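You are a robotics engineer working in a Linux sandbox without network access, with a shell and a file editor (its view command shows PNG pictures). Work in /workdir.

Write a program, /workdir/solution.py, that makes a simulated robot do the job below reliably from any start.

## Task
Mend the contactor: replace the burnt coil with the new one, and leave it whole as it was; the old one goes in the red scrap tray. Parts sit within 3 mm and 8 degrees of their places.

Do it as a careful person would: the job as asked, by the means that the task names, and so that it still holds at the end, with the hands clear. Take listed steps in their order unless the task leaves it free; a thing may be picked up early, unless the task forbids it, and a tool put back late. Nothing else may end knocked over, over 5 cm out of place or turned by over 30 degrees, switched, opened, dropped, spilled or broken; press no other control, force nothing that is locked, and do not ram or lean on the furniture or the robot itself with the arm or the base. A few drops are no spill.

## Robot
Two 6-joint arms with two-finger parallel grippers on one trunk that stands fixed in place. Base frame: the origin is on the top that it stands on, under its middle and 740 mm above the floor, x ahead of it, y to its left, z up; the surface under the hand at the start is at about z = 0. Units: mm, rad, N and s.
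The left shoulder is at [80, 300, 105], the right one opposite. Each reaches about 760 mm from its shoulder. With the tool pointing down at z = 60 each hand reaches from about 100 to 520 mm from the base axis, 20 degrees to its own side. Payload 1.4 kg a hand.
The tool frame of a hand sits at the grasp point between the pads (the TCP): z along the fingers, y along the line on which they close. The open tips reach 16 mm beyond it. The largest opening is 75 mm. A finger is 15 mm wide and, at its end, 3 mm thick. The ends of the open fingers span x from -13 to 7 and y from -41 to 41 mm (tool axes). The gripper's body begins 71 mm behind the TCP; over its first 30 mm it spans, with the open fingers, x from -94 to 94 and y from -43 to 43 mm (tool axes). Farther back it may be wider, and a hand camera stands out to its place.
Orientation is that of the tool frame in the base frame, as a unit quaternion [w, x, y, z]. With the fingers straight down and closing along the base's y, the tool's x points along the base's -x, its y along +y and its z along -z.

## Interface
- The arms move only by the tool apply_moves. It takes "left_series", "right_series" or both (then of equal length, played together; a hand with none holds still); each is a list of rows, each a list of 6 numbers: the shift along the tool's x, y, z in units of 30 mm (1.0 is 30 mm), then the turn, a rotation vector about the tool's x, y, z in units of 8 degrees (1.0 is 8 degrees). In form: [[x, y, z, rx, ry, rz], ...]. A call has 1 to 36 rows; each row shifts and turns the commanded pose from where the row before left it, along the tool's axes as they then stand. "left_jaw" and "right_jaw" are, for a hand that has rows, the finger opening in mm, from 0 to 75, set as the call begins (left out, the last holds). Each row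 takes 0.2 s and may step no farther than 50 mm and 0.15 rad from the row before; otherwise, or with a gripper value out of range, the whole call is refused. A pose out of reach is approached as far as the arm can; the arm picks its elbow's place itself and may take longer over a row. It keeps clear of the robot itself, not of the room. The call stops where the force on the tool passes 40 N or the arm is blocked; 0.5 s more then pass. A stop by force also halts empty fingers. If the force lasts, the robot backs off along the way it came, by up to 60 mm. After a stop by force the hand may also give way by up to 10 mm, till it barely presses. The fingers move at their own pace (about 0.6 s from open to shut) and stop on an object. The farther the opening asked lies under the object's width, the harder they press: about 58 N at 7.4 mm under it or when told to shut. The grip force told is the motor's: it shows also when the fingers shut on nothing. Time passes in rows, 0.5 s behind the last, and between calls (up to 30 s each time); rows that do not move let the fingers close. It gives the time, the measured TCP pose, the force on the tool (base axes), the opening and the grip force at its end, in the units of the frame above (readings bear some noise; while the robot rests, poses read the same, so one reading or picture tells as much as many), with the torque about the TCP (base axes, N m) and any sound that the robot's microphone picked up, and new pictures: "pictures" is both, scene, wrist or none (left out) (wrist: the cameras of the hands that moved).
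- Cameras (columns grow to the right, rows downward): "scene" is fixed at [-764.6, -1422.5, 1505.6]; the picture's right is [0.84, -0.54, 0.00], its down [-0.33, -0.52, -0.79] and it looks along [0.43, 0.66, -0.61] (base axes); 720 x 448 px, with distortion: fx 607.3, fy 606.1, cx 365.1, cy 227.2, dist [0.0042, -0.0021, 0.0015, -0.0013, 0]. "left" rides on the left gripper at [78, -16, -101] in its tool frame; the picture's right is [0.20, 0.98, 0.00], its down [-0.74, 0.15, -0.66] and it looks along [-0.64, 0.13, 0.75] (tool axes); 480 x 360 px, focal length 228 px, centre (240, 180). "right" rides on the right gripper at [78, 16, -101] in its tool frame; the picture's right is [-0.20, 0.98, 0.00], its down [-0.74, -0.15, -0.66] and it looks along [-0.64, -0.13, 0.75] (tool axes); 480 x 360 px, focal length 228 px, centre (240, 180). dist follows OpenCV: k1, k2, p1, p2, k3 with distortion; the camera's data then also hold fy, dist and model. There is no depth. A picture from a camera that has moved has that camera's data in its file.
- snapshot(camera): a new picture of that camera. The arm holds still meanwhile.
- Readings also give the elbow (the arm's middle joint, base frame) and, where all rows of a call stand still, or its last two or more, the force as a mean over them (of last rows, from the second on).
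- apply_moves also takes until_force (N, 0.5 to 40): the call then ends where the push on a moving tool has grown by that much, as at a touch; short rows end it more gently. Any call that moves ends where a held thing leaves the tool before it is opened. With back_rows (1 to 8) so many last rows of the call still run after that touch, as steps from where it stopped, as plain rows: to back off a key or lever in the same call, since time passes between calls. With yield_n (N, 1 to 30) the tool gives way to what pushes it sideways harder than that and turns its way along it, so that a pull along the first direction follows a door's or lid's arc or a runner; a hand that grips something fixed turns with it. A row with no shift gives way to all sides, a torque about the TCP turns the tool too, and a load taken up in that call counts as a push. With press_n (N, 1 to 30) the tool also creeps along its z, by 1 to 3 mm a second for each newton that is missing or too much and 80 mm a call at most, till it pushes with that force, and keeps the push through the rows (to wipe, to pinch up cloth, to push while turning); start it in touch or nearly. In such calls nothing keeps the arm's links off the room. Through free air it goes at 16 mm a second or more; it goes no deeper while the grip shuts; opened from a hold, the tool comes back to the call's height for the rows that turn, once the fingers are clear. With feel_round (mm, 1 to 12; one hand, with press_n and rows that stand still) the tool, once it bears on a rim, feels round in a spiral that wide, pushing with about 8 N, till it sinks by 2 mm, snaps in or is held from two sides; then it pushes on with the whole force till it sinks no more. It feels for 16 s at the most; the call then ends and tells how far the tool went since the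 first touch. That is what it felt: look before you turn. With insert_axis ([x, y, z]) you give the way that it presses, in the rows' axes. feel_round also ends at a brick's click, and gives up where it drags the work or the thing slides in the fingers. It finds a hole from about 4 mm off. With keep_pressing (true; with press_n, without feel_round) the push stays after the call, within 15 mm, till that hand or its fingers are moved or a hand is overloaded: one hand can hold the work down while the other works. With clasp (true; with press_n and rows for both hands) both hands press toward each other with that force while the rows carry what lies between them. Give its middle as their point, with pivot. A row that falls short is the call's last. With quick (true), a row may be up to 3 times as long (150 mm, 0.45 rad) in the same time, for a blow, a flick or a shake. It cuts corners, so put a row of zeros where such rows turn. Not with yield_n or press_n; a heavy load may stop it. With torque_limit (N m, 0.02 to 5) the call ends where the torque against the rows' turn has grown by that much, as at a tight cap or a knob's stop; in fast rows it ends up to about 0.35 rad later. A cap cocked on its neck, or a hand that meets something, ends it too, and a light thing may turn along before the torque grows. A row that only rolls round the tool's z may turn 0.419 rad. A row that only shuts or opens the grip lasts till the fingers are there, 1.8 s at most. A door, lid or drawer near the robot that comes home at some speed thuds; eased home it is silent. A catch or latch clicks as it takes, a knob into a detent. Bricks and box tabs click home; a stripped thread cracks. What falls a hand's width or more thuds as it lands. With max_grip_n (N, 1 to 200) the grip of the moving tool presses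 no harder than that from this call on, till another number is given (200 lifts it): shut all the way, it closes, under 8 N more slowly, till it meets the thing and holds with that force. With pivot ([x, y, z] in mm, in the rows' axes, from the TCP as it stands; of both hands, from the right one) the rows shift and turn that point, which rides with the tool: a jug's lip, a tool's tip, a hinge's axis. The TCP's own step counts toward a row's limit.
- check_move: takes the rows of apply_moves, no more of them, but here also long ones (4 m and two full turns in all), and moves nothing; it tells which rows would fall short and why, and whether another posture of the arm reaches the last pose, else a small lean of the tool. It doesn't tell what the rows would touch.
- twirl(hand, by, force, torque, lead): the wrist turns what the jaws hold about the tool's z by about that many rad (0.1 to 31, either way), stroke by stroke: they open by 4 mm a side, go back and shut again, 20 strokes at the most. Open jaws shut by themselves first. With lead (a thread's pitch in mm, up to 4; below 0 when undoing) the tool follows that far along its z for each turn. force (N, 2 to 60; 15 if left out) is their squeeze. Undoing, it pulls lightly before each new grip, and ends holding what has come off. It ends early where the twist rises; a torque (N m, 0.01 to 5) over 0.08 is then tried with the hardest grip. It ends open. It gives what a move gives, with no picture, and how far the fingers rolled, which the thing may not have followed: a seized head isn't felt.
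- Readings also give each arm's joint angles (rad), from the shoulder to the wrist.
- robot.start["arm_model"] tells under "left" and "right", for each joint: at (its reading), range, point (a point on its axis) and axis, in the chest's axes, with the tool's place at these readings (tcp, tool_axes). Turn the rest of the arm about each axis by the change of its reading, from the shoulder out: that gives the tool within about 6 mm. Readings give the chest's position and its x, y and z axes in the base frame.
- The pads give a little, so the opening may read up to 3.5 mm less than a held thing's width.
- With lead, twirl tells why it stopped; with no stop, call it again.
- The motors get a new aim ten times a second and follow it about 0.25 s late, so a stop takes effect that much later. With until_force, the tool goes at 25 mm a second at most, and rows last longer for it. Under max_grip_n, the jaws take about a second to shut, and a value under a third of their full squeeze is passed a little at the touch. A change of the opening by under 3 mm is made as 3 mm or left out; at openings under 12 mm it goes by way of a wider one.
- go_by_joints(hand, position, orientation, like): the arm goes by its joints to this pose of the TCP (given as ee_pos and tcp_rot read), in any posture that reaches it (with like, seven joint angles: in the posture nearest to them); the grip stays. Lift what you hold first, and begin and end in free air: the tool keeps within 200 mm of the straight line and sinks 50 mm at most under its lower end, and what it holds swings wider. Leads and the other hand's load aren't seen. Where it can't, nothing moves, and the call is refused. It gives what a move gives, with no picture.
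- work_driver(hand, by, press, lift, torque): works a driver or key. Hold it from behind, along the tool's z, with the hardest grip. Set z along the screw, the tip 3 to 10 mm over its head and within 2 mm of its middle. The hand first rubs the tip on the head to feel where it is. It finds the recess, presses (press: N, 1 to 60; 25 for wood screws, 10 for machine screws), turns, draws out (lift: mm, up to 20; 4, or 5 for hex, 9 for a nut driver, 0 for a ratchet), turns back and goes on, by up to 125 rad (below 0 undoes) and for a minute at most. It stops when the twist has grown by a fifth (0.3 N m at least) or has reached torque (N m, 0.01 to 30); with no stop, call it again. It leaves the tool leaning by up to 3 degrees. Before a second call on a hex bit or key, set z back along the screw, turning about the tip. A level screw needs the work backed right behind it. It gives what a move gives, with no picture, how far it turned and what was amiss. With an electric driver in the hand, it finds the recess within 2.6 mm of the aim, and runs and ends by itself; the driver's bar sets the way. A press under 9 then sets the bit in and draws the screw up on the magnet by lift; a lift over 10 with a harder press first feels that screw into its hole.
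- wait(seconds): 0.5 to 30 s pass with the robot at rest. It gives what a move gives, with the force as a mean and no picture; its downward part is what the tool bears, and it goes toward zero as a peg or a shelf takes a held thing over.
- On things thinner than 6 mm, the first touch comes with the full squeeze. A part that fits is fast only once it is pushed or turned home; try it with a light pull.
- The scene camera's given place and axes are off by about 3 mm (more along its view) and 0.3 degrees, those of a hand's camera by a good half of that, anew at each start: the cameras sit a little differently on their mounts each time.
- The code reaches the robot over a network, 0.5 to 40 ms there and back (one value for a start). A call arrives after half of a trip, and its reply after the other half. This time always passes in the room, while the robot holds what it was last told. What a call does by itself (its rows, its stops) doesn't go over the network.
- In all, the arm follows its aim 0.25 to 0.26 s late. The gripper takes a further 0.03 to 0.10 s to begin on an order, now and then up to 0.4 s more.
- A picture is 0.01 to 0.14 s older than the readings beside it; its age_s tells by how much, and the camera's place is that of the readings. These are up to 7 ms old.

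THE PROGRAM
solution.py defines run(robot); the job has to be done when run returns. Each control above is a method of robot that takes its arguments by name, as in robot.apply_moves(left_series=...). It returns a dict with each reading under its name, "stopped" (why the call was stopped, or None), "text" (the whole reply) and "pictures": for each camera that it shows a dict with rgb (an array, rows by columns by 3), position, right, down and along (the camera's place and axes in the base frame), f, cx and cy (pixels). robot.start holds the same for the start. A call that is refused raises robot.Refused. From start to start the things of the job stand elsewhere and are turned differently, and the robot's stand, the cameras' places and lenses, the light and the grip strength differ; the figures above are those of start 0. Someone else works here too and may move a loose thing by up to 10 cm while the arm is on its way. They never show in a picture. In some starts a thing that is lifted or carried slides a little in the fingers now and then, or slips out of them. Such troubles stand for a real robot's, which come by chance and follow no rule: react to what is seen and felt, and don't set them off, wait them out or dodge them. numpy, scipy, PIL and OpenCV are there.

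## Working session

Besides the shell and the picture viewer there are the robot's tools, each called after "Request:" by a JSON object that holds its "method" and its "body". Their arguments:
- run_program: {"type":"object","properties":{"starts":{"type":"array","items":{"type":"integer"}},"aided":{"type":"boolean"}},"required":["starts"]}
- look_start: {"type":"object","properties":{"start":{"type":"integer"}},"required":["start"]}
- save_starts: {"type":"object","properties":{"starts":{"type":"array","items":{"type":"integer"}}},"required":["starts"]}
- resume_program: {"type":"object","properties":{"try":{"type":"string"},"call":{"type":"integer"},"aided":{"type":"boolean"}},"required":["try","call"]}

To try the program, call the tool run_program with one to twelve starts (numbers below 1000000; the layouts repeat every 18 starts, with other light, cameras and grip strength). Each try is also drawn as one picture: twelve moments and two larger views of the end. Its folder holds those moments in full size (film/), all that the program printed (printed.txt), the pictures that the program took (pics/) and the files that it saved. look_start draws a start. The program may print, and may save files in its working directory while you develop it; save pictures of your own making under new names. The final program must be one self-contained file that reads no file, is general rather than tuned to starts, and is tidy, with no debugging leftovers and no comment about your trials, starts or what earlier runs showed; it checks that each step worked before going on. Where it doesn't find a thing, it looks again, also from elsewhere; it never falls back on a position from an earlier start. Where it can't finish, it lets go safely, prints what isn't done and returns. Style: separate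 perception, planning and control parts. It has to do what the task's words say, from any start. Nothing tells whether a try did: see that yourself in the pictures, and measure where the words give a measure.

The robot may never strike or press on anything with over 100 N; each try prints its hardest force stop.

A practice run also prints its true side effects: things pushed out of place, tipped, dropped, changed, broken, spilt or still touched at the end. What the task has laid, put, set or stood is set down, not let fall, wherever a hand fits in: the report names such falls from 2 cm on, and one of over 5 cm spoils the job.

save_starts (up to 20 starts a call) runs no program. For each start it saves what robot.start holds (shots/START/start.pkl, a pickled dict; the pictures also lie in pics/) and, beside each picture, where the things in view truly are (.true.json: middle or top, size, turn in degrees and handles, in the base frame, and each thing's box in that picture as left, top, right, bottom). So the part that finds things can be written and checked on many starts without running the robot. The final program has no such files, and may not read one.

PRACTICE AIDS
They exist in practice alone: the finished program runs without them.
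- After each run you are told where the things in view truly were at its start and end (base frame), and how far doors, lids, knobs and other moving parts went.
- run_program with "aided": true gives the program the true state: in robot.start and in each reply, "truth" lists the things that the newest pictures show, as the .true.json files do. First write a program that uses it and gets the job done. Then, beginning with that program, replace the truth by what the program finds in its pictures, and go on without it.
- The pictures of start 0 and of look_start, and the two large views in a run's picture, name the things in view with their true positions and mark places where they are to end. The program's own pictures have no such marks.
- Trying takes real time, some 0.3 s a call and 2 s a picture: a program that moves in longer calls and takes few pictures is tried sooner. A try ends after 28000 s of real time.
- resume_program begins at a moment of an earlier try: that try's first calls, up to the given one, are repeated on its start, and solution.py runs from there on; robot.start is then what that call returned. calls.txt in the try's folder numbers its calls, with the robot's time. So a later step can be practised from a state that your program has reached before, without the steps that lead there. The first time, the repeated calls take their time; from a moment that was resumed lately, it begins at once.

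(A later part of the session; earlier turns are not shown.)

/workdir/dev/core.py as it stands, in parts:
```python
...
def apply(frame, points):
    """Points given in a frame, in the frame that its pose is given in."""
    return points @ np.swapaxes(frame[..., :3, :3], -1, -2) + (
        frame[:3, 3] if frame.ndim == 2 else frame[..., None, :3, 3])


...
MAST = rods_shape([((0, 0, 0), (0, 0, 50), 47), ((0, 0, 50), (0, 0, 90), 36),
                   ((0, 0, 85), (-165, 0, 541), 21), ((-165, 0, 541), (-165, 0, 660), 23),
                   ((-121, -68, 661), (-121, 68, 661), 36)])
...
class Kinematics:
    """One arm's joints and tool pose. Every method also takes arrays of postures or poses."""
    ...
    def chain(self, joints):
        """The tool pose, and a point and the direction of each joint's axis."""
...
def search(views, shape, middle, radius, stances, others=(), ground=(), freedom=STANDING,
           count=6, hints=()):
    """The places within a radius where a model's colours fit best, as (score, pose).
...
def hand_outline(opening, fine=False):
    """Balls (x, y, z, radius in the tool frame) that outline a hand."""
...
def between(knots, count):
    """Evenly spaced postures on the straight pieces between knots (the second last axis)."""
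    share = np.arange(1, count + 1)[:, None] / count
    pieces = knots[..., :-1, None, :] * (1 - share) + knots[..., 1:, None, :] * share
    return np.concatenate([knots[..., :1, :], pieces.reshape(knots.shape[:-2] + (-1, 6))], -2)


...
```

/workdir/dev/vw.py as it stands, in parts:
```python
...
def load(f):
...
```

```bash
cd /workdir; cat src/4_control.py
```

```text
# =============================================================================
# Control
# =============================================================================

class Hand:
    """One arm and its gripper. Postures and poses are true ones, not the motors' readings."""

    FRICTION = np.radians([.26, .5, .5, .4, .4, .38])   # how far a command has to lead its joint
    LANDING = np.radians(.12)                           # how far off a joint comes to rest
    WEIGHTS = np.array([45, 45, 45, 1, 1, .4])          # what counts in a pose's error

    def __init__(self, robot, side, calibration):
        self.robot, self.side, self.calibration = robot, side, calibration
        self.arm = Kinematics(robot.start, side)
        self.heard = ''
        self._read(robot.start)
        self.mount = inv(self.arm.tool(self.reading)) @ reported_camera(robot.start['pictures'][side])
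        self.command, self.friction, self.sag = self.reading.copy(), self.FRICTION.copy(), np.zeros(6)
        self.load, self.load_width = None, 0
        self.load_pose = self.gripped_at = None   # in the tool frame: now, and at its last firm hold

    def _read(self, reply):
        self.reading = np.array(reply[f'{self.side}_joint angles'])[JOINTS]
        self.opening = reply[f'{self.side}_grip_width']
        self.squeeze = reply[f'{self.side}_finger_force']
        self.force = np.array(reply[f'{self.side}_force'])
        self.heard += str(reply.get('heard') or '')

    @property
    def joints(self):
        return self.reading + self.calibration.joint_errors(self.side)

    @property
    def pose(self):
        return self.arm.tool(self.joints)

    @property
    def held_pose(self):
        return self.pose @ self.load_pose

    @property
    def slipped(self):
        """Whether the part that it took has left the fingers."""
        return self.load is not None and self.opening < self.load_width - 5

    def bodies(self, slack, joints=None):
        """The arm, the gripper and what it holds, as they are or in another posture."""
        joints = self.joints if joints is None else joints
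        tool = self.arm.tool(joints)
        bodies = [Body(self.arm.links(joints), slack=slack),
                  Body(gripper_shape(round(self.opening)), tool, slack)]
        if self.load is not None:
            bodies.append(Body(SHAPES[self.load], tool @ self.load_pose, slack + 1))
        return bodies

    # ---- talking to the robot

    def _rows(self, commands):
        tools = self.arm.tool(np.array([self.command, *commands]))
        steps = inv(tools[:-1]) @ tools[1:]
        return np.c_[steps[:, :3, 3] / 30, rotvec(steps[:, :3, :3]) / np.radians(8)].tolist()

    def _paced(self, commands, pace):
        """Commands respaced into rows of at most pace mm, which start and end gently."""
        commands = np.array([self.command, *commands])
        rows = np.array(self._rows(commands[1:]))
        effort = np.maximum(np.linalg.norm(rows[:, :3], axis=1) * 30 / pace,
                            np.linalg.norm(rows[:, 3:], axis=1) * 1.3)
        marks = np.r_[0, np.cumsum(effort + 1e-9)]
        count = int(marks[-1]) + 3
        speeds = np.minimum(1, np.minimum(np.arange(count), np.arange(count)[::-1]) / 3 + 1 / 3)
        at = np.cumsum(speeds) / speeds.sum() * marks[-1]
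        return np.transpose([np.interp(at, marks, joint) for joint in commands.T])

    def _send(self, commands, **options):
        """Play commands, row by row. Tells whether they ran to their end."""
        commands = np.array([*commands, commands[-1]])
        for first in range(0, len(commands), 36):
            batch, before = commands[first:first + 36], self.reading
            try:
                reply = self.robot.apply_moves(**{f'{self.side}_series': self._rows(batch)}, **options)
            except self.robot.Refused as refusal:
                raise Trouble(f'a move was refused: {refusal}') from refusal
            self._read(reply)
            self.calibration.loosen(self.side, np.abs(self.reading - before))
            short = 'out of reach' in reply['text']
            if not (reply['stopped'] or short):
                self.command = batch[-1]
            elif 'on the row' in str(reply['stopped']):
                way = between(np.array([self.command, *batch]), 8)
                apart = self.arm.tool(way)[:, :3, 3] - self.arm.tool(self.reading)[:3, 3]
                self.command = way[np.linalg.norm(apart, axis=1).argmin()]
            else:
                self.command = self.reading.copy()
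            if self.slipped:
                raise Trouble(f'the {self.load} slipped out of the fingers')
            if short:
                raise Trouble(f'the {self.side} arm cannot go where it should')
            if reply['stopped']:
                return False
        return True

    def can_follow(self, path):
        """Whether the robot finds nothing in the way of its arm along a path."""
        commands = path[np.linspace(0, len(path) - 1, min(len(path), 30)).astype(int)]
        rows = self._rows(commands - self.calibration.joint_errors(self.side))
        return 'would fall short' not in self.robot.check_move(**{f'{self.side}_series': rows})['text']

    # ---- moving through free air

    def follow(self, path, pace=28, **options):
        """Follow a path, leading each joint by its friction. Tells whether nothing stopped it."""
        path = np.array([self.reading, *path - self.calibration.joint_errors(self.side)])
        leads = [np.zeros(6)]
        for step in np.diff(path, axis=0):
            leads.append(np.clip(leads[-1] + 5 * step / self.friction, -1, 1))
        commands = path[1:] + self.sag + leads[1:] * self.friction
        if not self._send(self._paced(commands, pace), **options):
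            return False
        turned = np.abs(self.reading - path[0])
        error = (path[-1] - self.reading).clip(-.01, .01) * (np.abs(leads[-1]) > .95) * (turned > .003)
        self.sag += error * np.where(turned.max() > .15, .55, .3)
        self.friction = np.clip(self.friction + .12 * error * leads[-1],
                                .6 * self.FRICTION, 1.8 * self.FRICTION)
        return True

    def line(self, target):
        """The postures on the straight way to a tool pose."""
        start = self.pose
        twist = twist_between(start, target, start[:3, 3])
        count = int(np.linalg.norm(twist[3:]) / 2 + np.linalg.norm(twist[:3]) / .02) + 1
        path, room = self.arm.solve(np.array(
            [twisted(start, twist * i / count, start[:3, 3]) for i in range(1, count + 1)]))
        if room.min() < 0:
            raise Trouble(f'the {self.side} arm does not reach there')
        return path

    def error(self, target):
        """The weighted twist to a tool pose, about the held part's foot or the grasp point."""
        point = (self.pose if self.load is None else self.held_pose)[:3, 3]
        return twist_between(self.pose, target, point) * self.WEIGHTS, point

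    def miss(self, target):
        return np.linalg.norm(self.error(target)[0])

    def nudge(self, target):
        """Make a small correction with few joints, as each one that moves lands a little off."""
        (error, point), (_, points, axes) = self.error(target), self.arm.chain(self.joints)
        effects = (np.c_[axes, np.cross(axes, point - points)] * self.WEIGHTS).T
        choices = []
        for used in list(product((0, 1), repeat=6))[1:]:
            step = np.linalg.lstsq(effects * used, error, rcond=1e-6)[0]
            cost = np.sum((effects @ step - error) ** 2) + np.sum((self.LANDING * effects * used) ** 2)
            choices.append((cost, step))
        step = min(choices, key=lambda choice: choice[0])[1]
        step = np.sign(step) * np.maximum(np.abs(step), 1.3 * self.LANDING) * (np.abs(step) > 1e-4)
        self.follow(self.joints + step[None], 6)

    def go(self, target, tolerance=2., pace=14):
        """Go straight to a tool pose, and correct till the readings agree."""
        for _ in range(4):
            if self.miss(target) < tolerance:
                break
            if self.miss(target) < 4:
                self.nudge(target)
            elif not self.follow(self.line(target), pace):
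                raise Trouble(f'the {self.side} hand met something')

    def rise(self, tool, height, stride=200):
        """Draw back from a tool pose as far toward a height as the arm can, stride by stride."""
        start = np.linalg.norm(self.pose[:3, 3] - tool[:3, 3])
        while height > start and self.arm.solve(backed(tool, height))[1] < .02:
            height -= 5
        for back in np.linspace(start, height, int(np.ceil(max(0, height - start) / stride)) + 1)[1:]:
            self.go(backed(tool, back), 3 if stride < 50 else 6, 8 if stride < 50 else 14)

    # ---- moving in touch

    def feel_down(self, target):
        """Go down to a tool pose, ready to stop at a touch. Tells whether the way was free."""
        return (any(self.follow(self.line(target), 5, until_force=force) for force in (6, 9))
                or self.pose[2, 3] < target[2, 3] + 4)

    def shift(self, *offsets, pace=5):
        """Move the command through some offsets from where it is, whether or not the hand follows."""
        tool = self.arm.tool(self.command)
        commands, room = self.arm.solve(np.array([upright(*offset) @ tool for offset in offsets]))
        if room.min() < 0:
            raise Trouble(f'the {self.side} arm does not reach there')
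        return self._send(self._paced(commands, pace))

    def bear_down(self, lag=5, most=25):
        """Sink till the hand stays behind its command: what it holds then rests on something."""
        height = self.pose[2, 3]
        for sunk in range(4, most + lag + 4, 4):
            self.shift((0, 0, -4))
            if sunk - (height - self.pose[2, 3]) >= lag:
                return True
        return False

    def relax(self):
        """Stop pushing, and stay there."""
        self._send(self._paced([self.reading + self.sag], 6))

    # ---- the fingers

    def set_jaw(self, opening):
        self._send([self.command] * 3, **{f'{self.side}_jaw': float(opening)})

    def grasp(self, name, frame, width):
        """Close on a part at a pose, which that centres and squares between the pads."""
        self.set_jaw(width - 10)
        if abs(self.opening - width + 1) > 3.5 or self.squeeze < 8:
            raise Trouble(f'the fingers did not close on the {name}')
        held = inv(self.pose) @ frame
        across = held[:3, np.abs(held[1, :3]).argmax()]
        square = np.r_[np.cross(across * np.sign(across[1]), (0, 1, 0)), 0, -held[1, 3], 0]
        self.load, self.load_width = name, self.opening
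        self.load_pose = self.gripped_at = twisted(held, square, np.array([0, held[1, 3], 0]))

    def release(self):
        """Open the fingers. Gives the pose in which the part was left."""
        self.relax()
        frame, self.load = self.held_pose, None
        self.set_jaw(jaw_gap(self.load_width + 1))
        return frame
```

```bash
cd /workdir; cat src/5_job.py
```

```text
# =============================================================================
# The job
# =============================================================================

class Job:
    """Takes the contactor apart and puts it together again, checking each step.

    What comes next is always worked out from where things are, so it can go on after a trouble."""

    MOST_STEPS, MOST_TROUBLES = 70, 16

    def __init__(self, robot):
        self.robot, self.world = robot, World()
        self.hands = {side: Hand(robot, side, self.world.calibration) for side in HANDS}
        self.eyes = Eyes(robot, self.world, self.hands)
        self.planner = Planner(self.world, self.hands)
        self.handled = None     # the loose part that fingers are round, and may have pushed
        self.stuck = False      # whether the hands have stayed where a trouble stopped them
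        self.unchecked = False  # whether a trouble may have shifted something in the contactor

    # ---- getting about

    def travel(self, hand, goal):
        if np.abs(goal - hand.joints).max() > .04:
            if not hand.follow(self.planner.route(hand, goal), 16 if hand.load else 28):
                raise Trouble(f'the {hand.side} hand met something')

    def carry(self, hand, frame):
        """Bring the held part to a pose."""
        goal, room = hand.arm.solve(frame @ inv(hand.load_pose))
        if room < 0:
            raise Trouble(f'the {hand.side} arm does not reach there')
        self.travel(hand, goal)

    def park(self, but=None):
        for hand in self.hands.values():
            if hand is not but:
                self.travel(hand, self.planner.rest(hand))

    def feasible(self, hand, *tools):
        """Whether the robot can take a hand through some tool poses, its other arm parked."""
        self.park(but=hand)
        goals = hand.arm.solve(np.array(tools))[0]
        try:
            legs = [self.planner.route(hand, goals[0])[::4]]
            for start, goal in zip(goals, goals[1:]):
                far = np.abs(goal - start).max() > .6
                legs.append(self.planner.route(hand, goal, start)[4::4] if far else [goal])
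        except Trouble:
            return False
        return hand.can_follow(np.vstack(legs))

    # ---- finding things

    def survey(self):
        """Find the leaflet, the contactor, the tray and the new coil."""
        eyes, pictures = self.eyes, self.robot.start['pictures']
        self.world.lost = {name: upright(200) for name in ('scrap tray', 'new coil')}
        eyes.find_leaflet([eyes.view(name, picture) for name, picture in pictures.items()])
        for inward in (.9, .3, 1.3):
            for hand in self.hands.values():
                self.travel(hand, self.planner.lookout(hand, inward))
            pictures = {name: self.robot.snapshot(camera=name)['pictures'][name] for name in pictures}
            views = [eyes.view(name, picture) for name, picture in pictures.items()]
            if 'leaflet' not in self.world.loose:
                eyes.find_leaflet(views)
            if eyes.find_contactor(views):
                break
        else:
            raise Trouble('the contactor is nowhere to be seen')
        views = [eyes.view(name, picture) for name, picture in pictures.items()]
        eyes.find_leaflet(views)
        for name in list(self.world.lost):
            eyes.find_standing(name, views, self.world.calibration.contactor[:3, 3], 420, least=1.5)

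    def look_round(self, point, skip):
        """Views of a point from two places, and that of the scene camera."""
        views = []
        for hand, joints in self.planner.viewpoints(point)[skip:skip + 6]:
            if len(views) < 2 and self.feasible(hand, hand.arm.tool(joints)):
                self.travel(hand, joints)
                views.append(self.eyes.view(hand.side))
        return views + [self.eyes.view('scene')]

    def hunt(self, name):
        """Look for a lost thing: round where it was last, then all over the bench."""
        last = self.world.lost[name][:3, 3]
        points = [np.array([x, y, 0]) for x, y in product((90, 330), (-380, -130, 130, 380))]
        points.sort(key=lambda point: np.linalg.norm(point - last))
        for point, skip in [(last, 0), (last, 2), *((point, 0) for point in points)]:
            views = self.look_round(point, skip)
            find = self.eyes.find_fallen if name in self.world.tumbled else self.eyes.find_standing
            if find(name, views, point, 220):
                return
        raise Trouble(f'the {name} is nowhere to be seen')

    def look_at(self, hand, name, view=None):
        """See where a thing is now. Tells by how much that is off where it was taken to be."""
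        before, view = self.world.pose(name), view or self.eyes.view(hand.side)
        if name in self.world.seated and not view.anchored:
            raise Trouble('the contactor does not show where it should')
        if not (self.eyes.sits if name in self.world.seated else self.eyes.find_again)(name, view):
            self.world.lose(name, before)
            raise Trouble(f'the {name} does not show where it should')
        twist = twist_between(before, self.world.pose(name), before[:3, 3])
        return np.linalg.norm(twist * (60, 60, 60, 1, 1, 1))

    # ---- taking a part

    def approach(self, name, place):
        """Bring the best hand, open, over a part, wherever that is by then. Gives the plan."""
        for _ in range(5):
            frame, source = self.world.pose(name), self.world.place_of(name)
            for plan in self.planner.transfers(name, place)[:16]:
                hand, tools = plan.hand, []
                for where, at in ((source, frame), (plan.place, plan.target)):
                    height = self.planner.hover(name, at, plan.grip, where)
                    tools += [backed(at @ plan.grip.pose, back) for back in (height, 0, height)]
                if self.feasible(hand, *tools):
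                    break
            else:
                raise Trouble(f'no hand can take the {name} to the {place}')
            if abs(hand.opening - jaw_gap(plan.grip.width)) > 3:
                hand.set_jaw(jaw_gap(plan.grip.width))
            self.travel(hand, hand.arm.solve(tools[0])[0])
            astray = self.world.astray(name)
            if self.look_at(hand, name) < (9 if astray else 20) and self.world.astray(name) == astray:
                return plan
        raise Trouble(f'the {name} does not stay in one place')

    def take(self, name, place):
        """Pick a part up, ready for its way to a place. Gives the plan."""
        plan = self.approach(name, place)
        hand, source = plan.hand, self.world.place_of(name)

        def tool(back=0):
            return backed(self.world.pose(name) @ plan.grip.pose, back)

        clear = open_height(name, self.world.pose(name), tool())
        hand.go(tool(min(clear, hand.pose[2, 3] - tool()[2, 3])), 3)
        self.handled = name if name in self.world.loose else None
        for back in (clear - 18, 0) if self.world.astray(name) else (0,):
            if not hand.feel_down(tool(back)):
                raise Trouble(f'the fingers met something on their way round the {name}')
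            view = self.eyes.view(hand.side)
            if self.handled:
                self.eyes.refine(name, view)
            hand.go(tool(back), 1.6)
        frame, start = self.world.pose(name), tool()
        lift = self.planner.lift(name, frame, source)
        hand.grasp(name, frame, plan.grip.width)
        if name == 'cover' and source == 'contactor':
            self.unsnap(hand)
        self.handled = None
        self.world.forget(name)
        self.world.tumbled.discard(name)
        hand.rise(start, lift, 200 if source == 'bench' else 25)
        return plan

    def unsnap(self, hand):
        """Pull the cover up, harder and harder, till its catches let go."""
        height, hand.heard = hand.pose[2, 3], ''
        for _ in range(18):
            hand.shift((0, 0, 4))
            if 'pop' in hand.heard or hand.pose[2, 3] > height + 10:
                return
            if hand.force[2] < -34:
                break
        hand.release()
        raise Trouble('the cover does not come off')

    # ---- putting a part down

    def put_down(self, hand, target, place):
        """Set the held part down on the bench or in the tray, and see that it stands there."""
        name, lift = hand.load, self.planner.lift(hand.load, target, place)
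        for _ in range(3):
            self.carry(hand, raised(target, lift))
            view = self.eyes.view(hand.side)
            seen = self.eyes.measure_held(hand, view)
            if place == 'bench':
                self.check_spot(view, name, target)
                break
            target = inv(self.world.pose(place)) @ target
            moved = self.look_at(hand, place, view)
            target = self.world.pose(place) @ target
            if moved < 25:
                break
        tool = target @ inv(hand.load_pose)
        hand.go(raised(tool, min(lift, max(20, hand.pose[2, 3] - tool[2, 3]))), 4)
        hand.feel_down(raised(tool, 3))
        if not hand.bear_down() or hand.pose[2, 3] > tool[2, 3] + (10 if seen else 28):
            self.world.shunned.append(target[:3, 3])
            raise Trouble(f'the {name} did not come to rest on the {place}')
        self.world.put(name, settled(name, hand.release(), target))
        self.handled = name
        hand.rise(hand.pose, max(lift, open_height(name, target, hand.pose)))
        self.look_at(hand, name)
        self.handled = None

    def check_spot(self, view, name, target):
        """See that nothing has been moved to where a part is to be set down."""
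        if len(self.world.shunned) < 4 and not self.eyes.bare(view, name, target):
            self.world.shunned.append(target[:3, 3])
            views = [view, self.eyes.view('scene')]
            for other, frame in list(self.world.loose.items()):
                if other != 'leaflet' and not self.world.astray(other):
                    self.eyes.find_standing(other, views, frame[:3, 3], 130, least=3.9)
            raise Trouble(f'the place for the {name} is not free')

    def line_up(self, hand, aim, height, tolerance):
        """Bring the held part over a pose in its seat's frame, by what the camera shows of both."""
        for _ in range(7):
            view = self.eyes.view(hand.side)
            if not self.eyes.measure_held(hand, view):
                raise Trouble(f'the {hand.load} does not show in the fingers')
            if not view.anchored and tolerance < 2:
                raise Trouble(f'the seat of the {hand.load} does not show')
            level = np.clip(self.offset(hand)[2], height - 1.5, height + 3)
            goal = raised(self.world.seat(hand.load) @ aim, level) @ inv(hand.load_pose)
            if hand.miss(goal) < tolerance:
                return
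            if hand.miss(goal) < 4:
                hand.nudge(goal)
            else:
                hand.go(goal, 3)
            tolerance *= 1.1

    def offset(self, hand):
        """Where the held part is in its seat's frame."""
        return (inv(self.world.seat(hand.load)) @ hand.held_pose)[:3, 3]

    def sink(self, hand, aim, height):
        """Lower the held part to a height over its seat, or into it. Tells whether it got there."""
        frame = raised(self.world.seat(hand.load) @ aim, max(height, 2))
        free = hand.feel_down(frame @ inv(hand.load_pose))
        if free and height:
            return True
        if not height:
            hand.bear_down()
        self.eyes.measure_held(hand, self.eyes.view(hand.side))
        if self.offset(hand)[2] > height + 3.8:
            return False
        return bool(height) or hand.load != 'cover' or self.snap(hand)

    def fit_in(self, hand, target):
        """Seat the held part in the contactor, and see that it sits there.

        Where it hangs on a rim, it is lifted and tried again a little to one side."""
        name, gates, misses = hand.load, PARTS[hand.load].gates, []
        turn = upright(yaw=np.pi * ((inv(self.world.seat(name)) @ target)[0, 0] < 0))
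        self.carry(hand, raised(self.world.seat(name) @ turn, gates[0] + 3))
        hand.heard = ''
        for gate, below in zip(gates, (*gates[1:], 0)):
            while True:
                aim = upright(*likeliest_seat(misses)) @ turn
                self.line_up(hand, aim, gate, 2.5 if gate == gates[0] else .9)
                if self.sink(hand, aim, below):
                    break
                misses.append(self.offset(hand))
                if len(misses) == 14:
                    raise Trouble(f'the {name} does not go into its seat')
                hand.relax()
                hand.go(raised(hand.pose, max(3, gate + 1 - misses[-1][2])), 2.5, 8)
        frame = hand.release()
        self.world.seated += (name,)
        hand.rise(hand.pose, open_height(name, frame, hand.pose))
        self.look_at(hand, name)

    def snap(self, hand):
        """Press the cover down, harder and harder. Tells whether its catches took."""
        for _ in range(18):
            taken = 'snap' in hand.heard or 'click' in hand.heard
            hand.shift((0, 0, -4))
            if taken or hand.force[2] > 33:
                break
        return 'snap' in hand.heard or 'click' in hand.heard

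    def bring(self, name, place):
        plan = self.take(name, place)
        if plan.place == 'contactor':
            self.fit_in(plan.hand, plan.target)
        else:
            self.put_down(plan.hand, plan.target, plan.place)

    # ---- after a trouble

    def back_off(self, hand):
        """Take stock of what a hand holds, and draw it up out of whatever it is in."""
        if hand.slipped:
            self.world.lose(hand.load, hand.held_pose)
            hand.load = None
        hand.relax()
        if hand.load:
            self.world.forget(hand.load)
            hand.rise(hand.pose, self.planner.escape(hand), 25)
        else:
            if hand.squeeze > 5:
                hand.set_jaw(jaw_gap(hand.opening))
            hand.rise(hand.pose, 160 - hand.pose[2, 3])

    def unload(self, hand):
        """Put what a hand holds on the bench, to take it afresh from there."""
        self.eyes.measure_held(hand, self.eyes.view(hand.side))
        for plan in self.planner.unloadings(hand)[:8]:
            tool = plan.target @ plan.grip.pose
            if self.feasible(hand, raised(tool, 30), tool):
                return self.put_down(hand, plan.target, 'bench')
        raise Trouble(f'there is no place for the {hand.load}')

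    def recover(self):
        if self.handled in self.world.loose:
            self.world.lose(self.handled, self.world.loose[self.handled])
        self.handled = None
        for hand in self.hands.values():
            self.back_off(hand)
        self.stuck = False

    # ---- the whole

    def steps_left(self):
        """The parts that still have to be brought somewhere, in order, each with its place."""
        seated, steps = self.world.seated, []
        if 'burnt coil' in seated:
            steps, seated = [(name, 'bench') for name in seated[:0:-1]], ()
        if not self.world.in_tray('burnt coil'):
            steps.append(('burnt coil', 'scrap tray'))
        return steps + [(name, 'contactor') for name in MENDED[len(seated):]]

    def advance(self):
        """Do what comes next. Tells whether anything was left to do."""
        world = self.world
        laden = [hand for hand in self.hands.values() if hand.load]
        strays = [name for name in world.loose if world.astray(name)
                  and not (name == 'burnt coil' and world.in_tray(name))]
        if self.stuck:
            self.recover()
        elif not world.contactor_found:
            self.survey()
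        elif laden:
            self.unload(laden[0])
        elif world.lost:
            self.hunt(next(iter(world.lost)))
        elif strays:
            self.bring(max(strays, key=lambda name: world.pose(name)[2, 3]), 'bench')
        elif self.unchecked and 'new coil' in world.seated:
            self.approach(world.seated[-1], 'bench')
            self.unchecked = False
        elif self.steps_left():
            self.unchecked = False
            self.bring(*self.steps_left()[0])
        else:
            self.park()
            return False
        return True

    def work(self):
        """Do the job. Tells whether it is done."""
        troubles = 0
        for _ in range(self.MOST_STEPS):
            try:
                if not self.advance():
                    return True
            except Trouble as trouble:
                print(f'Trouble: {trouble}.')
                troubles += 1
                self.stuck = self.unchecked = True
                self.planner.whim = min(troubles - 1, 4)
                if troubles == self.MOST_TROUBLES:
                    break
        return False

    def let_go(self):
        """Leave off: set down what is held, at worst right where it is, and take the hands away."""
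        with suppress(Trouble):
            self.recover()
        for hand in self.hands.values():
            with suppress(Trouble):
                if hand.load:
                    self.unload(hand)
            with suppress(Trouble):
                if hand.load:
                    hand.feel_down(raised(hand.pose, -SHAPES[hand.load].levels(hand.held_pose)[0]))
                    hand.bear_down()
                    hand.release()
            with suppress(Trouble):
                self.back_off(hand)
                self.travel(hand, self.planner.rest(hand))


def run(robot):
    job = Job(robot)
    if job.work():
        print('Done: the new coil is in, the contactor is whole, the burnt coil is in the scrap tray.')
    else:
        job.let_go()
        print('Not done:', '; '.join(f'{name} to the {place}' for name, place in job.steps_left()))
```

```bash
cd /workdir; cat dev/shim.py dev/hooks.py dev/solution_shim.py dev/vw.py dev/ed.py; cat dev/build.sh dev/lg dev/ar
```

```text
"""development wrapper: logs calls, estimates against the truth, and overlays"""
import sys,time,pickle,traceback,os,functools
sys.path.insert(0,'/workdir/dev')
import numpy as np, cv2
import core as c, show
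np.set_printoptions(precision=2,suppress=True,linewidth=200)
NAMES={'cover':'contactor cover','armature':'steel armature','scrap tray':'red scrap tray','leaflet':'contactor leaflet'}
class S: C=None; log=None; n=0; t=0; truth={}; pic=0; job=None; depth=0; draw=True
def log(*a):
    print(f'[{S.n:3d} t{S.t:6.1f}]','  '*S.depth,*a,file=S.log,flush=True)
def save_state():
    j=S.job
    if j is None: return
    os.makedirs('st',exist_ok=True)
    pickle.dump((j.world,{k:{a:b for a,b in vars(h).items() if a!='robot'} for k,h in j.hands.items()}),open(f'st/{S.n}.pkl','wb'))
def load_job(robot,run,n):
    S.log=open('log.txt','w'); install(); S.n=n; robot=Robot(robot)
    world,hands=pickle.load(open(f'/workdir/runs/{run}/st/{n}.pkl','rb'))
    j=c.Job.__new__(c.Job); j.robot,j.world,j.hands=robot,world,{}
    for k,d in hands.items():
        h=c.Hand.__new__(c.Hand); h.gripped_at=d['load_pose']; vars(h).update(d); h.robot=robot; j.hands[k]=h
    j.eyes=c.Eyes(robot,world,j.hands); j.planner=c.Planner(world,j.hands); S.job=j
    j.handled,j.stuck,j.unchecked=None,False,False
    for k,val in vars(c.World()).items():
        if not hasattr(world,k): setattr(world,k,val)
    return j
class Robot:
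    def __init__(s,r):
        s.r=r; s.start=r.start; s.Refused=r.Refused; s.note(r.start)
    def note(s,rep):
        if 'time' in rep: S.t=rep['time']
        for t in rep.get('truth') or []:
            if 'centre' in t: S.truth[t['name']]=(S.n,t)
            if 'centre' in t and S.C is None and t['name']=='contactor cover' and abs(t['centre'][2]-70)<1: S.C=c.upright(*t['centre'][:2],0,np.radians(t['yaw']+90))
    def __getattr__(s,name):
        f=getattr(s.r,name)
        def g(**k):
            save_state(); S.n+=1
            try: rep=f(**k)
            except s.r.Refused as e:
                log('REFUSED',name,e); raise
            s.note(rep)
            if name=='apply_moves':
                h='left' if 'left_series' in k else 'right'; rows=np.array(k[h+'_series'])
                opts={a:b for a,b in k.items() if 'series' not in a}
                log(f'move {h} {len(rows)}r d={rows[:,:3].sum(0)*30} {opts or ""} -> {np.array(rep[h+"_ee_pos"])} F{np.array(rep[h+"_force"])} w{rep[h+"_grip_width"]} g{rep[h+"_finger_force"]}',
                    ('HEARD '+str(rep['heard'])) if rep.get('heard') else '', ('STOP '+str(rep['stopped'])) if rep['stopped'] else '', 'REACH' if 'out of reach' in rep['text'] else '')
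            elif name=='check_move':
                if 'short' in rep['text']: log('check',rep['text'][:300])
            elif name=='snapshot':
                cam=k['camera']; S.pic=S.n
                log('snapshot',cam)
            else: log(name,k,rep.get('text','')[:200])
            return rep
        return g
def err(name,T):
    t=S.truth.get(NAMES.get(name,name))
    if not t or t[0]<S.pic: return ''
    t=t[1]; true=np.array(t['centre']); yaw=t['yaw']
    if S.C is not None and S.job is not None and S.job.world.contactor_found:
        T=c.inv(S.job.world.calibration.contactor)@T; true=c.apply(c.inv(S.C),true); yaw-=np.degrees(c.heading(S.C))
    ctr=c.apply(T,c.SHAPES[name].centre)
    dy=(np.degrees(c.heading(T))-yaw-90+45)%90-45
    return f'ERR {(ctr-true).round(1)} yaw {dy:.1f}'
def desc(T):
    return f'{T[:3,3]} yaw {np.degrees(c.heading(T)):.1f} tilt {np.degrees(np.arccos(min(1,abs(T[2,2])))):.1f}'
def overlay(tag,view,items):
    if not S.draw: return
    os.makedirs('ov',exist_ok=True)
    cv2.imwrite(f'ov/{S.n:03d}_{tag.replace(" ","_")}.jpg',show.draw(view,items,2),[cv2.IMWRITE_JPEG_QUALITY,88])
def hook(cls,name,after=None,before=False):
    f=getattr(cls,name)
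    @functools.wraps(f)
    def g(self,*a,**k):
        if before:
            log('>',name,*[x for x in a if isinstance(x,(str,int,float))],*[x.side for x in a if isinstance(x,c.Hand)]); S.depth+=1
        try: r=f(self,*a,**k)
        except c.Trouble as e:
            if before and not getattr(e,'logged',0): log('TROUBLE',repr(e)); e.logged=1
            raise
        finally:
            if before: S.depth-=1
        if after: after(self,r,*a,**k)
        return r
    setattr(cls,name,g)
def install():
    exec(open('/workdir/dev/hooks.py').read(),globals())
def run(robot):
    S.log=open('log.txt','w'); install(); t0=time.process_time()
    try: c.run(Robot(robot))
    except Exception:
        tb=traceback.format_exc(); log(tb); print(tb.strip().split('\n')[-1])
    print(f'calls {S.n} time {S.t:.0f} cpu {time.process_time()-t0:.0f}')
for _n in [n for n,v in vars(c.Job).items() if callable(v) and not n.startswith('_') and n not in('steps_left','offset','advance','work')]:
    hook(c.Job,_n,before=True)
for _n in ('go','feel_down','bear_down','grasp','release','rise'):
    if hasattr(c.Hand,_n): hook(c.Hand,_n,before=True)
_track=c.track
def track(view,shape,guess,doubt,others=(),*a,**k):
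    m=_track(view,shape,guess,doubt,others,*a,**k); S.last=(view,shape,guess,m,others); return m
c.track=track
_upd=c.Calibration.update
def upd(self,J,tw,match):
    noise=c.inv(match.information+c.inv(c.scatter(1,300)))*2+c.scatter(.0008,.12)
    mah=tw@np.linalg.solve(J@self.covariance@J.T+noise,tw)
    r=_upd(self,J,tw,match); S.upd=(tw,f'{r} mah {mah:.0f}/{300*match.quality**3+match.support/20:.0f} q0={match.quality:.2f}'); return r
c.Calibration.update=upd
def a_view(self,view,name,picture=None):
    w=self.world
    if w.contactor_found:
        b=w.contactor(); m=c.fit(view,b.shape,b.pose,c.scatter(.001,.1),w.bodies('contactor'),(1.5,))
        tw,ok=getattr(S,'upd',None) or (np.zeros(6),None); S.upd=None
        log(f'view {name} anchored={view.anchored} q={m.quality:.2f} n={m.support:.0f} innov {np.degrees(tw[:3])} {tw[3:]} {ok} C={desc(b.pose)}')
        overlay('view_'+name,view,[(b.shape,b.pose,w.bodies('contactor'))])
hook(c.Eyes,'view',a_view)
_locate=c.locate
def locate(views,shape,middle,radius,stances,others=(),*a,**k):
    t0=time.process_time()
    ss=_locate(views,shape,middle,radius,stances,others,*a,**k)
    name=([n for n,v in c.SHAPES.items() if v is shape]+['contactor'])[0]
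    if not ss: log('locate',name,radius,'None')
    else:
        s=c.best_of(ss)
        log(f'locate {name} r{radius} merit {s.merit:.1f} score {s.score:.2f} q {s.match.quality:.2f} n {s.match.support:.0f} {desc(s.match.pose)}',err(name,s.match.pose) if name in c.SHAPES else '',f'{time.process_time()-t0:.1f}s')
        overlay(f'loc_{name}_{radius}_{stances[0][2,3]:.0f}',s.view,[(shape,s.match.pose,others)])
    return ss
c.locate=locate
_held=c.Eyes.measure_held
def measure_held(self,hand,view):
    before=hand.held_pose; g0=hand.gripped_at; r=_held(self,hand,view); shape=c.SHAPES[hand.load]
    _,_,_,m,others=S.last; T=hand.held_pose; slid='SLID' if hand.gripped_at is not g0 else ''; tw=c.twist_between(before,T,c.apply(before,shape.centre))
    rel=c.inv(self.world.calibration.contactor)@T
    log(f'held {hand.load} {r}{slid} q {m.quality:.2f} n {m.support:.0f} change {np.degrees(tw[:3])} {tw[3:]} rel {rel[:3,3]} {np.degrees(c.rotvec(rel[:3,:3]))}',err(hand.load,T))
    keep=view.blockers; view.blockers=[b for b in keep if b.shape is not shape]
    overlay('held_'+hand.load,view,[(shape,T,others)]); view.blockers=keep
    return r
c.Eyes.measure_held=measure_held
def a_seated(self,r,name,view,*a,**k):
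    view,shape,guess,m,others=S.last; rel=c.inv(guess)@m.pose
    log(f'sits {name} {r} q {m.quality:.2f} n {m.support:.0f} rel {rel[:3,3]} {np.degrees(c.rotvec(rel[:3,:3]))}',err(name,m.pose))
    overlay('seated_'+name,view,[(shape,m.pose,others)])
hook(c.Eyes,'sits',a_seated)
def a_refine(self,r,name,view):
    view,shape,guess,m,others=S.last; rel=c.inv(guess)@m.pose
    log(f'refine {name} q {m.quality:.2f} n {m.support:.0f} rel {rel[:3,3]} {np.degrees(c.rotvec(rel[:3,:3]))}',err(name,m.pose))
    overlay('refine_'+name,view,[(shape,m.pose,others)])
hook(c.Eyes,'refine',a_refine)
def a_bare(self,r,view,name,frame):
    shape=c.SHAPES[name]
    points=c.apply(frame,c.lattice(shape.low-15,shape.high+15,7))*(1,1,0)
    pixels=view.project(points[view.sees(points,self.world.bodies())])[0]
    column,row=pixels.round().astype(int).T
    log(f'bare {r} {(view.odds[c.BENCH,row,column]<-1.8).sum()}/{len(pixels)} of {len(points)}')
hook(c.Eyes,'bare',a_bare)
def _plans(label):
    def wrap(f):
        def g(self,*a):
            t0=time.process_time(); plans=f(self,*a)
            log(f'{label} {[x for x in a if isinstance(x,str)]} {len(plans)} plans {time.process_time()-t0:.1f}s')
            for p in plans[:2]:
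                log(f'  plan cost {p.cost:.1f} {p.hand.side} w{p.grip.width:.0f} grip-tilt {np.degrees(np.pi-c.slant(p.grip.pose)):.0f} {p.place} target {desc(p.target)}')
            return plans
        return g
    return wrap
c.Planner.transfers=_plans('transfers')(c.Planner.transfers)
c.Planner.unloadings=_plans('unloadings')(c.Planner.unloadings)
def a_feas(self,r,*a):
    if not r: log('NOT feasible')
hook(c.Job,'feasible',a_feas)
S.moves=[]
_send=c.Hand._send
def send(self,commands,**o):
    r0,c0=self.reading.copy(),self.command.copy()
    try: return _send(self,commands,**o)
    finally:
        S.moves.append(dict(n=S.n,side=self.side,r0=r0,c0=c0,cmds=np.array(commands),c1=self.command.copy(),r1=self.reading.copy(),opt=o,load=self.load,fr=getattr(self,'friction',np.zeros((2,6))).copy()))
        pickle.dump(S.moves,open('moves.pkl','wb'))
c.Hand._send=send
def a_init(self,r,*a): S.job=self
hook(c.Job,'__init__',a_init)
for _n in ('nudge',): hook(c.Hand,_n,before=True)
_View=c.View.__init__
def vinit(self,picture,camera,blockers,*a):
    _View(self,picture,camera,blockers,*a); self.picture=picture
c.View.__init__=vinit
def keep_view(self,view,name,picture=None):
    os.makedirs('vw',exist_ok=True)
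    pic={k:v for k,v in view.picture.items() if k!='rgb'}; pic['png']=cv2.imencode('.png',np.asarray(view.picture['rgb']))[1]
    pickle.dump(dict(pic=pic,camera=view.camera,blockers=[(np.array(b.shape.planes),b.shape.materials,b.pose,b.slack,[n for n,v in c.SHAPES.items() if v is b.shape]) for b in view.blockers],doubt=view.doubt,anchored=view.anchored,world=self.world,
        truth={k:t for k,(n,t) in S.truth.items() if n>=S.pic},gripped={k:h.gripped_at for k,h in self.hands.items()},C=S.C,hands={k:(h.pose,h.opening,h.load,h.load_pose) for k,h in self.hands.items()}),open(f'vw/{S.n:03d}_{name}.pkl','wb'))
hook(c.Eyes,'view',keep_view)
import sys; sys.path.insert(0,'/workdir/dev')
from shim import run
"""load saved views"""
import sys,pickle,glob,types; sys.path.insert(0,'/workdir/dev')
import numpy as np, cv2, core as c
NAMES={'cover':'contactor cover','armature':'steel armature','scrap tray':'red scrap tray','leaflet':'contactor leaflet'}
def load(f):
    d=pickle.load(open(f,'rb')); pic=dict(d['pic']); pic['rgb']=cv2.imdecode(pic.pop('png'),1)
    bl=[]
    for planes,mats,T,slack,names in d['blockers']:
        sh=c.SHAPES[names[0]] if names else types.SimpleNamespace(planes=planes,materials=mats)
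        bl.append(c.Body(sh,T,slack))
    v=c.View(pic,d['camera'],bl,d['doubt']); v.anchored=d['anchored']; v.side=f.split('_')[-1][:-4]
    w=d['world']
    for k,val in vars(c.World()).items():
        if not hasattr(w,k): setattr(w,k,val)
    return v,w,d['hands'],d['truth']
def hand(hs,side):
    T,op,load,lp=hs[side]; return types.SimpleNamespace(pose=T,opening=op,load=load,load_pose=lp,side=side)
G,P,L,C,J=['/workdir/src/'+n for n in ('1_geometry.py','2_perception.py','3_planning.py','4_control.py','5_job.py')]
H='/workdir/dev/hooks.py'
def sub(p,a,b,n=1):
    s=open(p).read(); assert s.count(a)>=1,(p,a); assert n!=1 or s.count(a)==1,(p,a,s.count(a)); open(p,'w').write(s.replace(a,b))
def span(p,a,b,new):
    s=open(p).read(); assert s.count(a)==1,(a,s.count(a)); i=s.index(a); j=s.index(b,i+1) if b else len(s); open(p,'w').write(s[:i]+new+s[j:])
cd /workdir && cat src/[1-9]_*.py > dev/core.py
#!/bin/sh
# lg run from to : log lines between two call numbers
d=$(ls -d /workdir/runs/$1* | head -1)
awk -v a=$2 -v b=$3 '/^\[/{n=substr($0,2,index($0," t")-2)+0} n>=a&&n<=b' $d/log.txt | grep -v -E "snapshot|^ *(File|~|\^|try:|self\.|return)|> (go|nudge|travel|park|look_at)" | sed -E 's/ +/ /g; s/ t ?[0-9.]+\]/]/; s/ C=.*//; s/anchored=/a=/; s/ \{.until_force.: ([0-9]+)\}/ uf\1/' | cut -c1-${4:-200}
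#!/bin/sh
# ar run [k] [before] [after] [width]: the log round the k-th trouble
d=$(ls -d /workdir/runs/$1* | head -1)
n=$(grep TROUBLE $d/log.txt | sed -n ${2:-1}p | sed -E 's/^\[ *([0-9]+).*/\1/')
/workdir/dev/lg $1 $((n-${3:-3})) $((n+${4:-14})) ${5:-190} | grep -v -E "> (rise|feel_down|bear_down|feasible|carry|release|grasp|take|bring|back_off|approach)| view |50 None"
```

```bash
cd /workdir; ls dev; cat dev/exp_mast.py 2>/dev/null | head -60; python - <<'E'
import pickle
d,st=pickle.load(open('runs/022_start7/mast.pkl','rb'))
print(st.keys())
n=0
for side,jaw,path,txt in d:
    if 'would fall short' in txt:
        print(side,jaw,txt); n+=1
        if n>8: break
print(d[0][3])
E
```

```text
__pycache__
ar
build.sh
core.py
crop.py
dims.txt
ed.py
exp1.py
exp_feel.py
exp_mast.py
exp_self.py
exp_slip.py
gather.py
grid.py
hooks.py
kin.py
lg
lib.py
mont.py
old
ov.py
probe_old.py
shim.py
show.py
solution_shim.py
startcheck.py
tru.py
vis.py
vw.py
import sys,pickle; sys.path.insert(0,'/workdir/dev')
import core as c,numpy as np
def run(robot):
    j=c.Job(robot); rng=np.random.default_rng(int(abs(robot.start['left_ee_pos'][0])*10)); out=[]
    for h in j.hands.values(): h.follow(j.planner.rest(h)[None])
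    side=['left','right'][rng.integers(2)]; h=j.hands[side]
    for jaw in (75,40):
      h.set_jaw(jaw); n=0
      while n<220:
        r,b=rng.uniform(60,200),rng.uniform(-1.7,1.7)
        tool=c.pointing_down((r*np.cos(b),r*np.sin(b),rng.choice([22,22,40,80,130])),rng.uniform(-3.2,3.2),rng.uniform(-.4,.8))
        q,room=h.arm.solve(tool)
        if room<.03: continue
        cl=c.clearance(h.arm,q,c.hand_outline(jaw),[c.Body(c.MAST,slack=0)])[0]
        if not -5<cl<75 or c.clearance(h.arm,q,c.hand_outline(jaw),[c.Body(c.FEET)])[0]<10: continue
        path=c.between(np.array([h.command,q]),10)[1:]
        txt=robot.check_move(**{side+'_series':h._rows(path)})['text']; n+=1
        out.append((side,jaw,path,txt))
    pickle.dump((out,{k:v for k,v in robot.start.items() if k!='pictures'}),open('mast.pkl','wb'))
    print(sum('short' in o[3] for o in out),len(out))
dict_keys(['stopped', 'text', 'time', 'left_ee_pos', 'left_tcp_rot', 'left_force', 'left_ft_torque', 'left_grip_width', 'left_finger_force', 'left_joint angles', 'left_elbow', 'right_ee_pos', 'right_tcp_rot', 'right_force', 'right_ft_torque', 'right_grip_width', 'right_finger_force', 'right_joint angles', 'right_elbow', 'chest position', 'chest axes', 'truth', 'arm_model'])
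right 75 right hand would fall short: row 10 (row 10: the arm would meet the robot's body; short by 13.0 mm and 0.035 rad; no clear posture reaches the last pose from here; it does with the tool turned by [-0.07, 0.227, 0.122] rad about the base axes)
right 75 right hand would fall short: row 10 (row 10: the arm would meet the robot's body; short by 58.0 mm and 0.14 rad; no clear posture reaches the last pose from here; it does with the tool turned by [0.122, 0.436, 0.262] rad about the base axes)
right 75 right hand would fall short: row 10 (row 10: the arm would meet the other arm; short by 67.0 mm and 0.14 rad; no clear posture reaches the last pose from here; it does with the tool turned by [0.244, 0.087, 0.0] rad about the base axes)
right 75 right hand would fall short: row 10 (row 10: the arm would meet the robot's body; short by 19.0 mm and 0.035 rad; no clear posture reaches the last pose from here)
right 75 right hand would fall short: row 9, 10 (row 9: the arm would meet the robot's body; short by 6.0 mm and 0.017 rad; another posture of the arm reaches the last pose)
right 75 right hand would fall short: row 9, 10 (row 9: the arm would meet the robot's body; short by 15.0 mm and 0.052 rad; no clear posture reaches the last pose from here)
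right 75 right hand would fall short: row 9, 10 (row 9: the arm would meet the robot's body; short by 7.0 mm and 0.017 rad; no clear posture reaches the last pose from here)
right 75 right hand would fall short: row 10 (row 10: the arm would meet the robot's body; short by 12.0 mm and 0.035 rad; no clear posture reaches the last pose from here; it does with the tool turned by [0.192, 0.157, -0.07] rad about the base axes)
right 75 right hand would fall short: row 10 (row 10: the arm would meet the robot's body; short by 7.0 mm and 0.035 rad; no clear posture reaches the last pose from here; it does with the tool turned by [-0.14, -0.122, -0.175] rad about the base axes)
right hand would fall short: row 10 (row 10: the arm would meet the robot's body; short by 13.0 mm and 0.035 rad; no clear posture reaches the last pose from here; it does with the tool turned by [-0.07, 0.227, 0.122] rad about the base axes)
```

```bash
cd /workdir/dev; sh build.sh; cat > /tmp/m1.py <<'E'
import sys,pickle,re; sys.path.insert(0,'/workdir/dev')
import core as c,numpy as np
np.set_printoptions(precision=0,suppress=True,linewidth=200)
data=[]
for s in (7,14,0):
    d,st=pickle.load(open(f'/workdir/runs/022_start{s}/mast.pkl','rb'))
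    side=d[0][0]; arm=c.Kinematics(st,side)
    print(s,side,st['chest position'],arm.foot)
    for side,jaw,path,txt in d:
        bad='would fall short' in txt
        why=''
        if bad:
            m=re.search(r'\(row (\d+): ([^;]*); short by ([\d.]+) mm',txt)
            if not m: print(txt); continue
            why=m.group(2); k=int(m.group(1))-1; short=float(m.group(3))
            if 'body' not in why: continue
            fine=c.between(path[k-1:k+1],40); t=arm.tool(fine)[:,:3,3]
            dist=np.linalg.norm(t-t[-1],axis=1); q=fine[np.abs(dist-short).argmin()]
        else: q=path[-1]
        data.append((s,side,jaw,bad,q,arm.tool(q),arm.chain(q)[1],path[-1]))
pickle.dump(data,open('/tmp/mastdata.pkl','wb'))
for bad in (True,False):
  rows=[]
  for s,side,jaw,b,q,tool,pts,qe in data:
    if b!=bad: continue
    o=c.hand_outline(jaw); P=c.apply(tool,o[:,:3]); 
    g=np.array([ (pl[:,:3]@P.T+pl[:,3:]).max(0)-o[:,3] for pl in c.MAST.bulk])
    i,j=np.unravel_index(g.argmin(),g.shape)
    rows.append((g.min(),s,jaw,i,o[j],P[j],tool[:3,3]))
  rows.sort(key=lambda r:r[0])
  print('BAD' if bad else 'OK',len(rows),np.percentile([r[0] for r in rows],[0,5,25,50,75,95,100]))
  for r in (rows[::4] if bad else rows[:25]): print(f'{r[0]:.0f}',*r[1:])
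E
python /tmp/m1.py
```

```text
7 right [-0.1, 0.1, 104.8] [  60. -300.    0.]
14 left [-0.1, -0.0, 105.0] [ 60. 300.   0.]
0 right [-0.0, -0.2, 104.9] [  60. -300.    0.]
BAD 170 [ -7.   1.   6.  11.  15.  61. 104.]
-7 0 40 1 [  80.    0. -105.   30.] [-3. 59. 96.] [ 63. 156.  34.]
-2 7 40 1 [-90. -46. -64.   0.] [  8. -30.  77.] [123. -42.  47.]
1 14 75 1 [-58. -64. -72.   0.] [35.  4. 90.] [105.  64.  25.]
2 14 75 1 [  7. -62. -50.   0.] [38. -1. 90.] [101.  -3.  41.]
3 0 75 2 [  7.  62. -50.   0.] [-21. -19. 182.] [ 25. -60. 132.]
4 0 40 1 [-25.  46. -64.   0.] [26. 29. 93.] [77. 39. 29.]
4 7 75 1 [  7.  64. -72.   0.] [ 28. -29.  88.] [ 75. -98.  39.]
5 0 75 2 [-58.  62. -50.   0.] [-14. -19. 176.] [  13. -101.  130.]
5 7 40 1 [-58.  44. -50.   0.] [16. 33. 95.] [68. 68. 33.]
5 7 40 1 [  7.  27. -13.   0.] [37. 11. 95.] [57. 30. 81.]
6 14 75 2 [  80.    0. -105.   30.] [ 26.  21. 163.] [121. -21.  82.]
6 14 75 1 [  7. -62. -50.   0.] [32. 22. 96.] [93. 32. 46.]
7 7 75 2 [  80.    0. -105.   30.] [ 12. -49. 141.] [ 72. -33.  25.]
8 7 40 0 [-58.  44. -50.   0.] [ 49. -15.  57.] [ 39. -97.  24.]
8 14 75 0 [-58. -62. -50.   0.] [55. -1. 56.] [73. 90. 24.]
8 0 75 1 [  7.  64. -72.   0.] [ 37. -17.  97.] [ 84. -85.  45.]
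8 0 75 1 [-58.  62. -50.   0.] [ 15. -39.  81.] [  34. -117.   24.]
9 7 40 2 [-90. -46. -64.   0.] [ 12. -22. 112.] [  51. -112.   43.]
9 7 40 2 [-90. -46. -64.   0.] [  6.  -6. 154.] [ 88. -63.  88.]
10 7 40 2 [-90.  46. -64.   0.] [  2.  27. 114.] [55. 97. 32.]
10 7 75 1 [-58. -62. -50.   0.] [37. 24. 72.] [  4. 111.  41.]
11 7 75 2 [-90. -46. -64.   0.] [ -4.  -8. 181.] [ 83. -77. 135.]
11 7 75 2 [-90. -46. -64.   0.] [ 10. -24. 118.] [  43. -109.   41.]
11 14 40 0 [  80.    0. -105.   30.] [32. 78. 49.] [157.  41.  24.]
12 14 40 0 [-90. -46. -64.   0.] [54. 13. 51.] [ 48. 130.  24.]
12 7 40 2 [-90.  46. -64.   0.] [-10. -13. 198.] [ 89.   1. 132.]
12 0 75 2 [-90.  15. -64.   0.] [ 15.  17. 123.] [95. 44. 51.]
12 0 75 0 [-28.  44. -13.   0.] [51. 23. 57.] [75. 65. 32.]
13 0 75 1 [-90. -46. -64.   0.] [ 41. -17. 103.] [  60. -121.   46.]
13 7 75 0 [-28.  44. -13.   0.] [45. 38. 46.] [97. 47. 31.]
14 0 40 2 [-58.  44. -50.   0.] [ 26.  -7. 110.] [ 80. -24.  43.]
14 7 40 1 [-90. -15. -64.   0.] [ 22. -24. 104.] [111. -73.  59.]
15 7 75 2 [-90. -46. -64.   0.] [ 29.  -2. 113.] [121. -45.  51.]
18 7 75 2 [-90. -46. -64.   0.] [-17. -18. 228.] [ 30. -74. 134.]
19 7 75 2 [  7.  64. -72.   0.] [-28. -39. 183.] [ 40. -84. 130.]
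24 7 40 0 [ 7. 22. 16.  0.] [ 51. -52.  68.] [ 60. -71.  87.]
30 0 40 2 [-58. -44. -50.   0.] [-18. -46. 184.] [ 50. -76. 135.]
39 14 40 0 [  80.    0. -105.   30.] [ 14. 116.  92.] [117. 167.  28.]
46 7 75 1 [  80.    0. -105.   30.] [ 65.  91. 144.] [119. 155.  42.]
50 0 75 0 [  7. -62. -50.   0.] [28. 89. 79.] [ 67. 139.  30.]
60 7 75 1 [  80.    0. -105.   30.] [  22. -124.  164.] [  72. -129.   42.]
69 7 40 1 [  80.    0. -105.   30.] [  -0. -143.  167.] [  62. -155.   51.]
98 0 40 1 [-58.  44. -50.   0.] [ 100. -101.  176.] [ 144. -115.  100.]
OK 1127 [-5.  5. 19. 34. 51. 69. 75.]
-5 14 75 1 [  80.    0. -105.   30.] [ 40. -16. 115.] [133. -24.  22.]
-5 7 40 2 [  80.    0. -105.   30.] [-10.  42. 154.] [99. 45. 80.]
-5 14 75 1 [  80.    0. -105.   30.] [ 41. -46.  90.] [ 132. -114.   22.]
-4 14 40 1 [  80.    0. -105.   30.] [ 56. -14. 116.] [ 95. -99.  22.]
-4 7 40 0 [  80.    0. -105.   30.] [ 70. -11.  70.] [ 71. 113.  22.]
-4 0 75 2 [  80.    0. -105.   30.] [  9. -22. 178.] [ 94. -47.  80.]
-4 14 75 2 [  80.    0. -105.   30.] [ 24.  -8. 156.] [ 84. -29.  40.]
-3 7 40 2 [  80.    0. -105.   30.] [ 13.   3. 192.] [ 74. -31.  80.]
-3 7 75 1 [  7.  64. -72.   0.] [29. -7. 79.] [ 89. -57.  22.]
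-3 0 75 1 [  80.    0. -105.   30.] [ 22. -46. 117.] [ 96. -99.  22.]
-3 7 75 2 [  80.    0. -105.   30.] [ -4.  43. 145.] [55. 98. 40.]
-3 7 75 1 [  80.    0. -105.   30.] [  6.  58. 117.] [113.  66.  40.]
-3 0 75 2 [  7.  64. -72.   0.] [ -9.  14. 134.] [-2. 94. 80.]
-3 14 75 1 [  80.    0. -105.   30.] [ 17.  51. 117.] [93.  0. 22.]
-2 0 40 1 [  80.    0. -105.   30.] [ 34. -52. 100.] [120.  11.  22.]
-2 7 40 1 [  80.    0. -105.   30.] [  7.  63. 108.] [106. 118.  40.]
-2 0 75 1 [  7.  64. -72.   0.] [20. 26. 76.] [66. 92. 22.]
-1 7 40 1 [-90.  46. -64.   0.] [ 27. -17.  77.] [100. -94.  22.]
-1 7 75 2 [  80.    0. -105.   30.] [ 27. -30. 127.] [105. -16.  22.]
-1 0 40 2 [  40.    0. -112.   20.] [-17.  37. 162.] [66. 15. 80.]
-1 14 40 1 [  80.    0. -105.   30.] [ 45.  31. 119.] [171.  24.  80.]
-1 7 75 1 [  7.  64. -72.   0.] [ 13. -30.  86.] [ 48. -94.  22.]
-0 14 40 1 [  80.    0. -105.   30.] [44. 50. 93.] [140.  -8.  22.]
-0 14 75 2 [  80.    0. -105.   30.] [ 32.   2. 149.] [63. 18. 22.]
-0 14 75 1 [  80.    0. -105.   30.] [ 35. -54.  83.] [159. -71.  40.]
```

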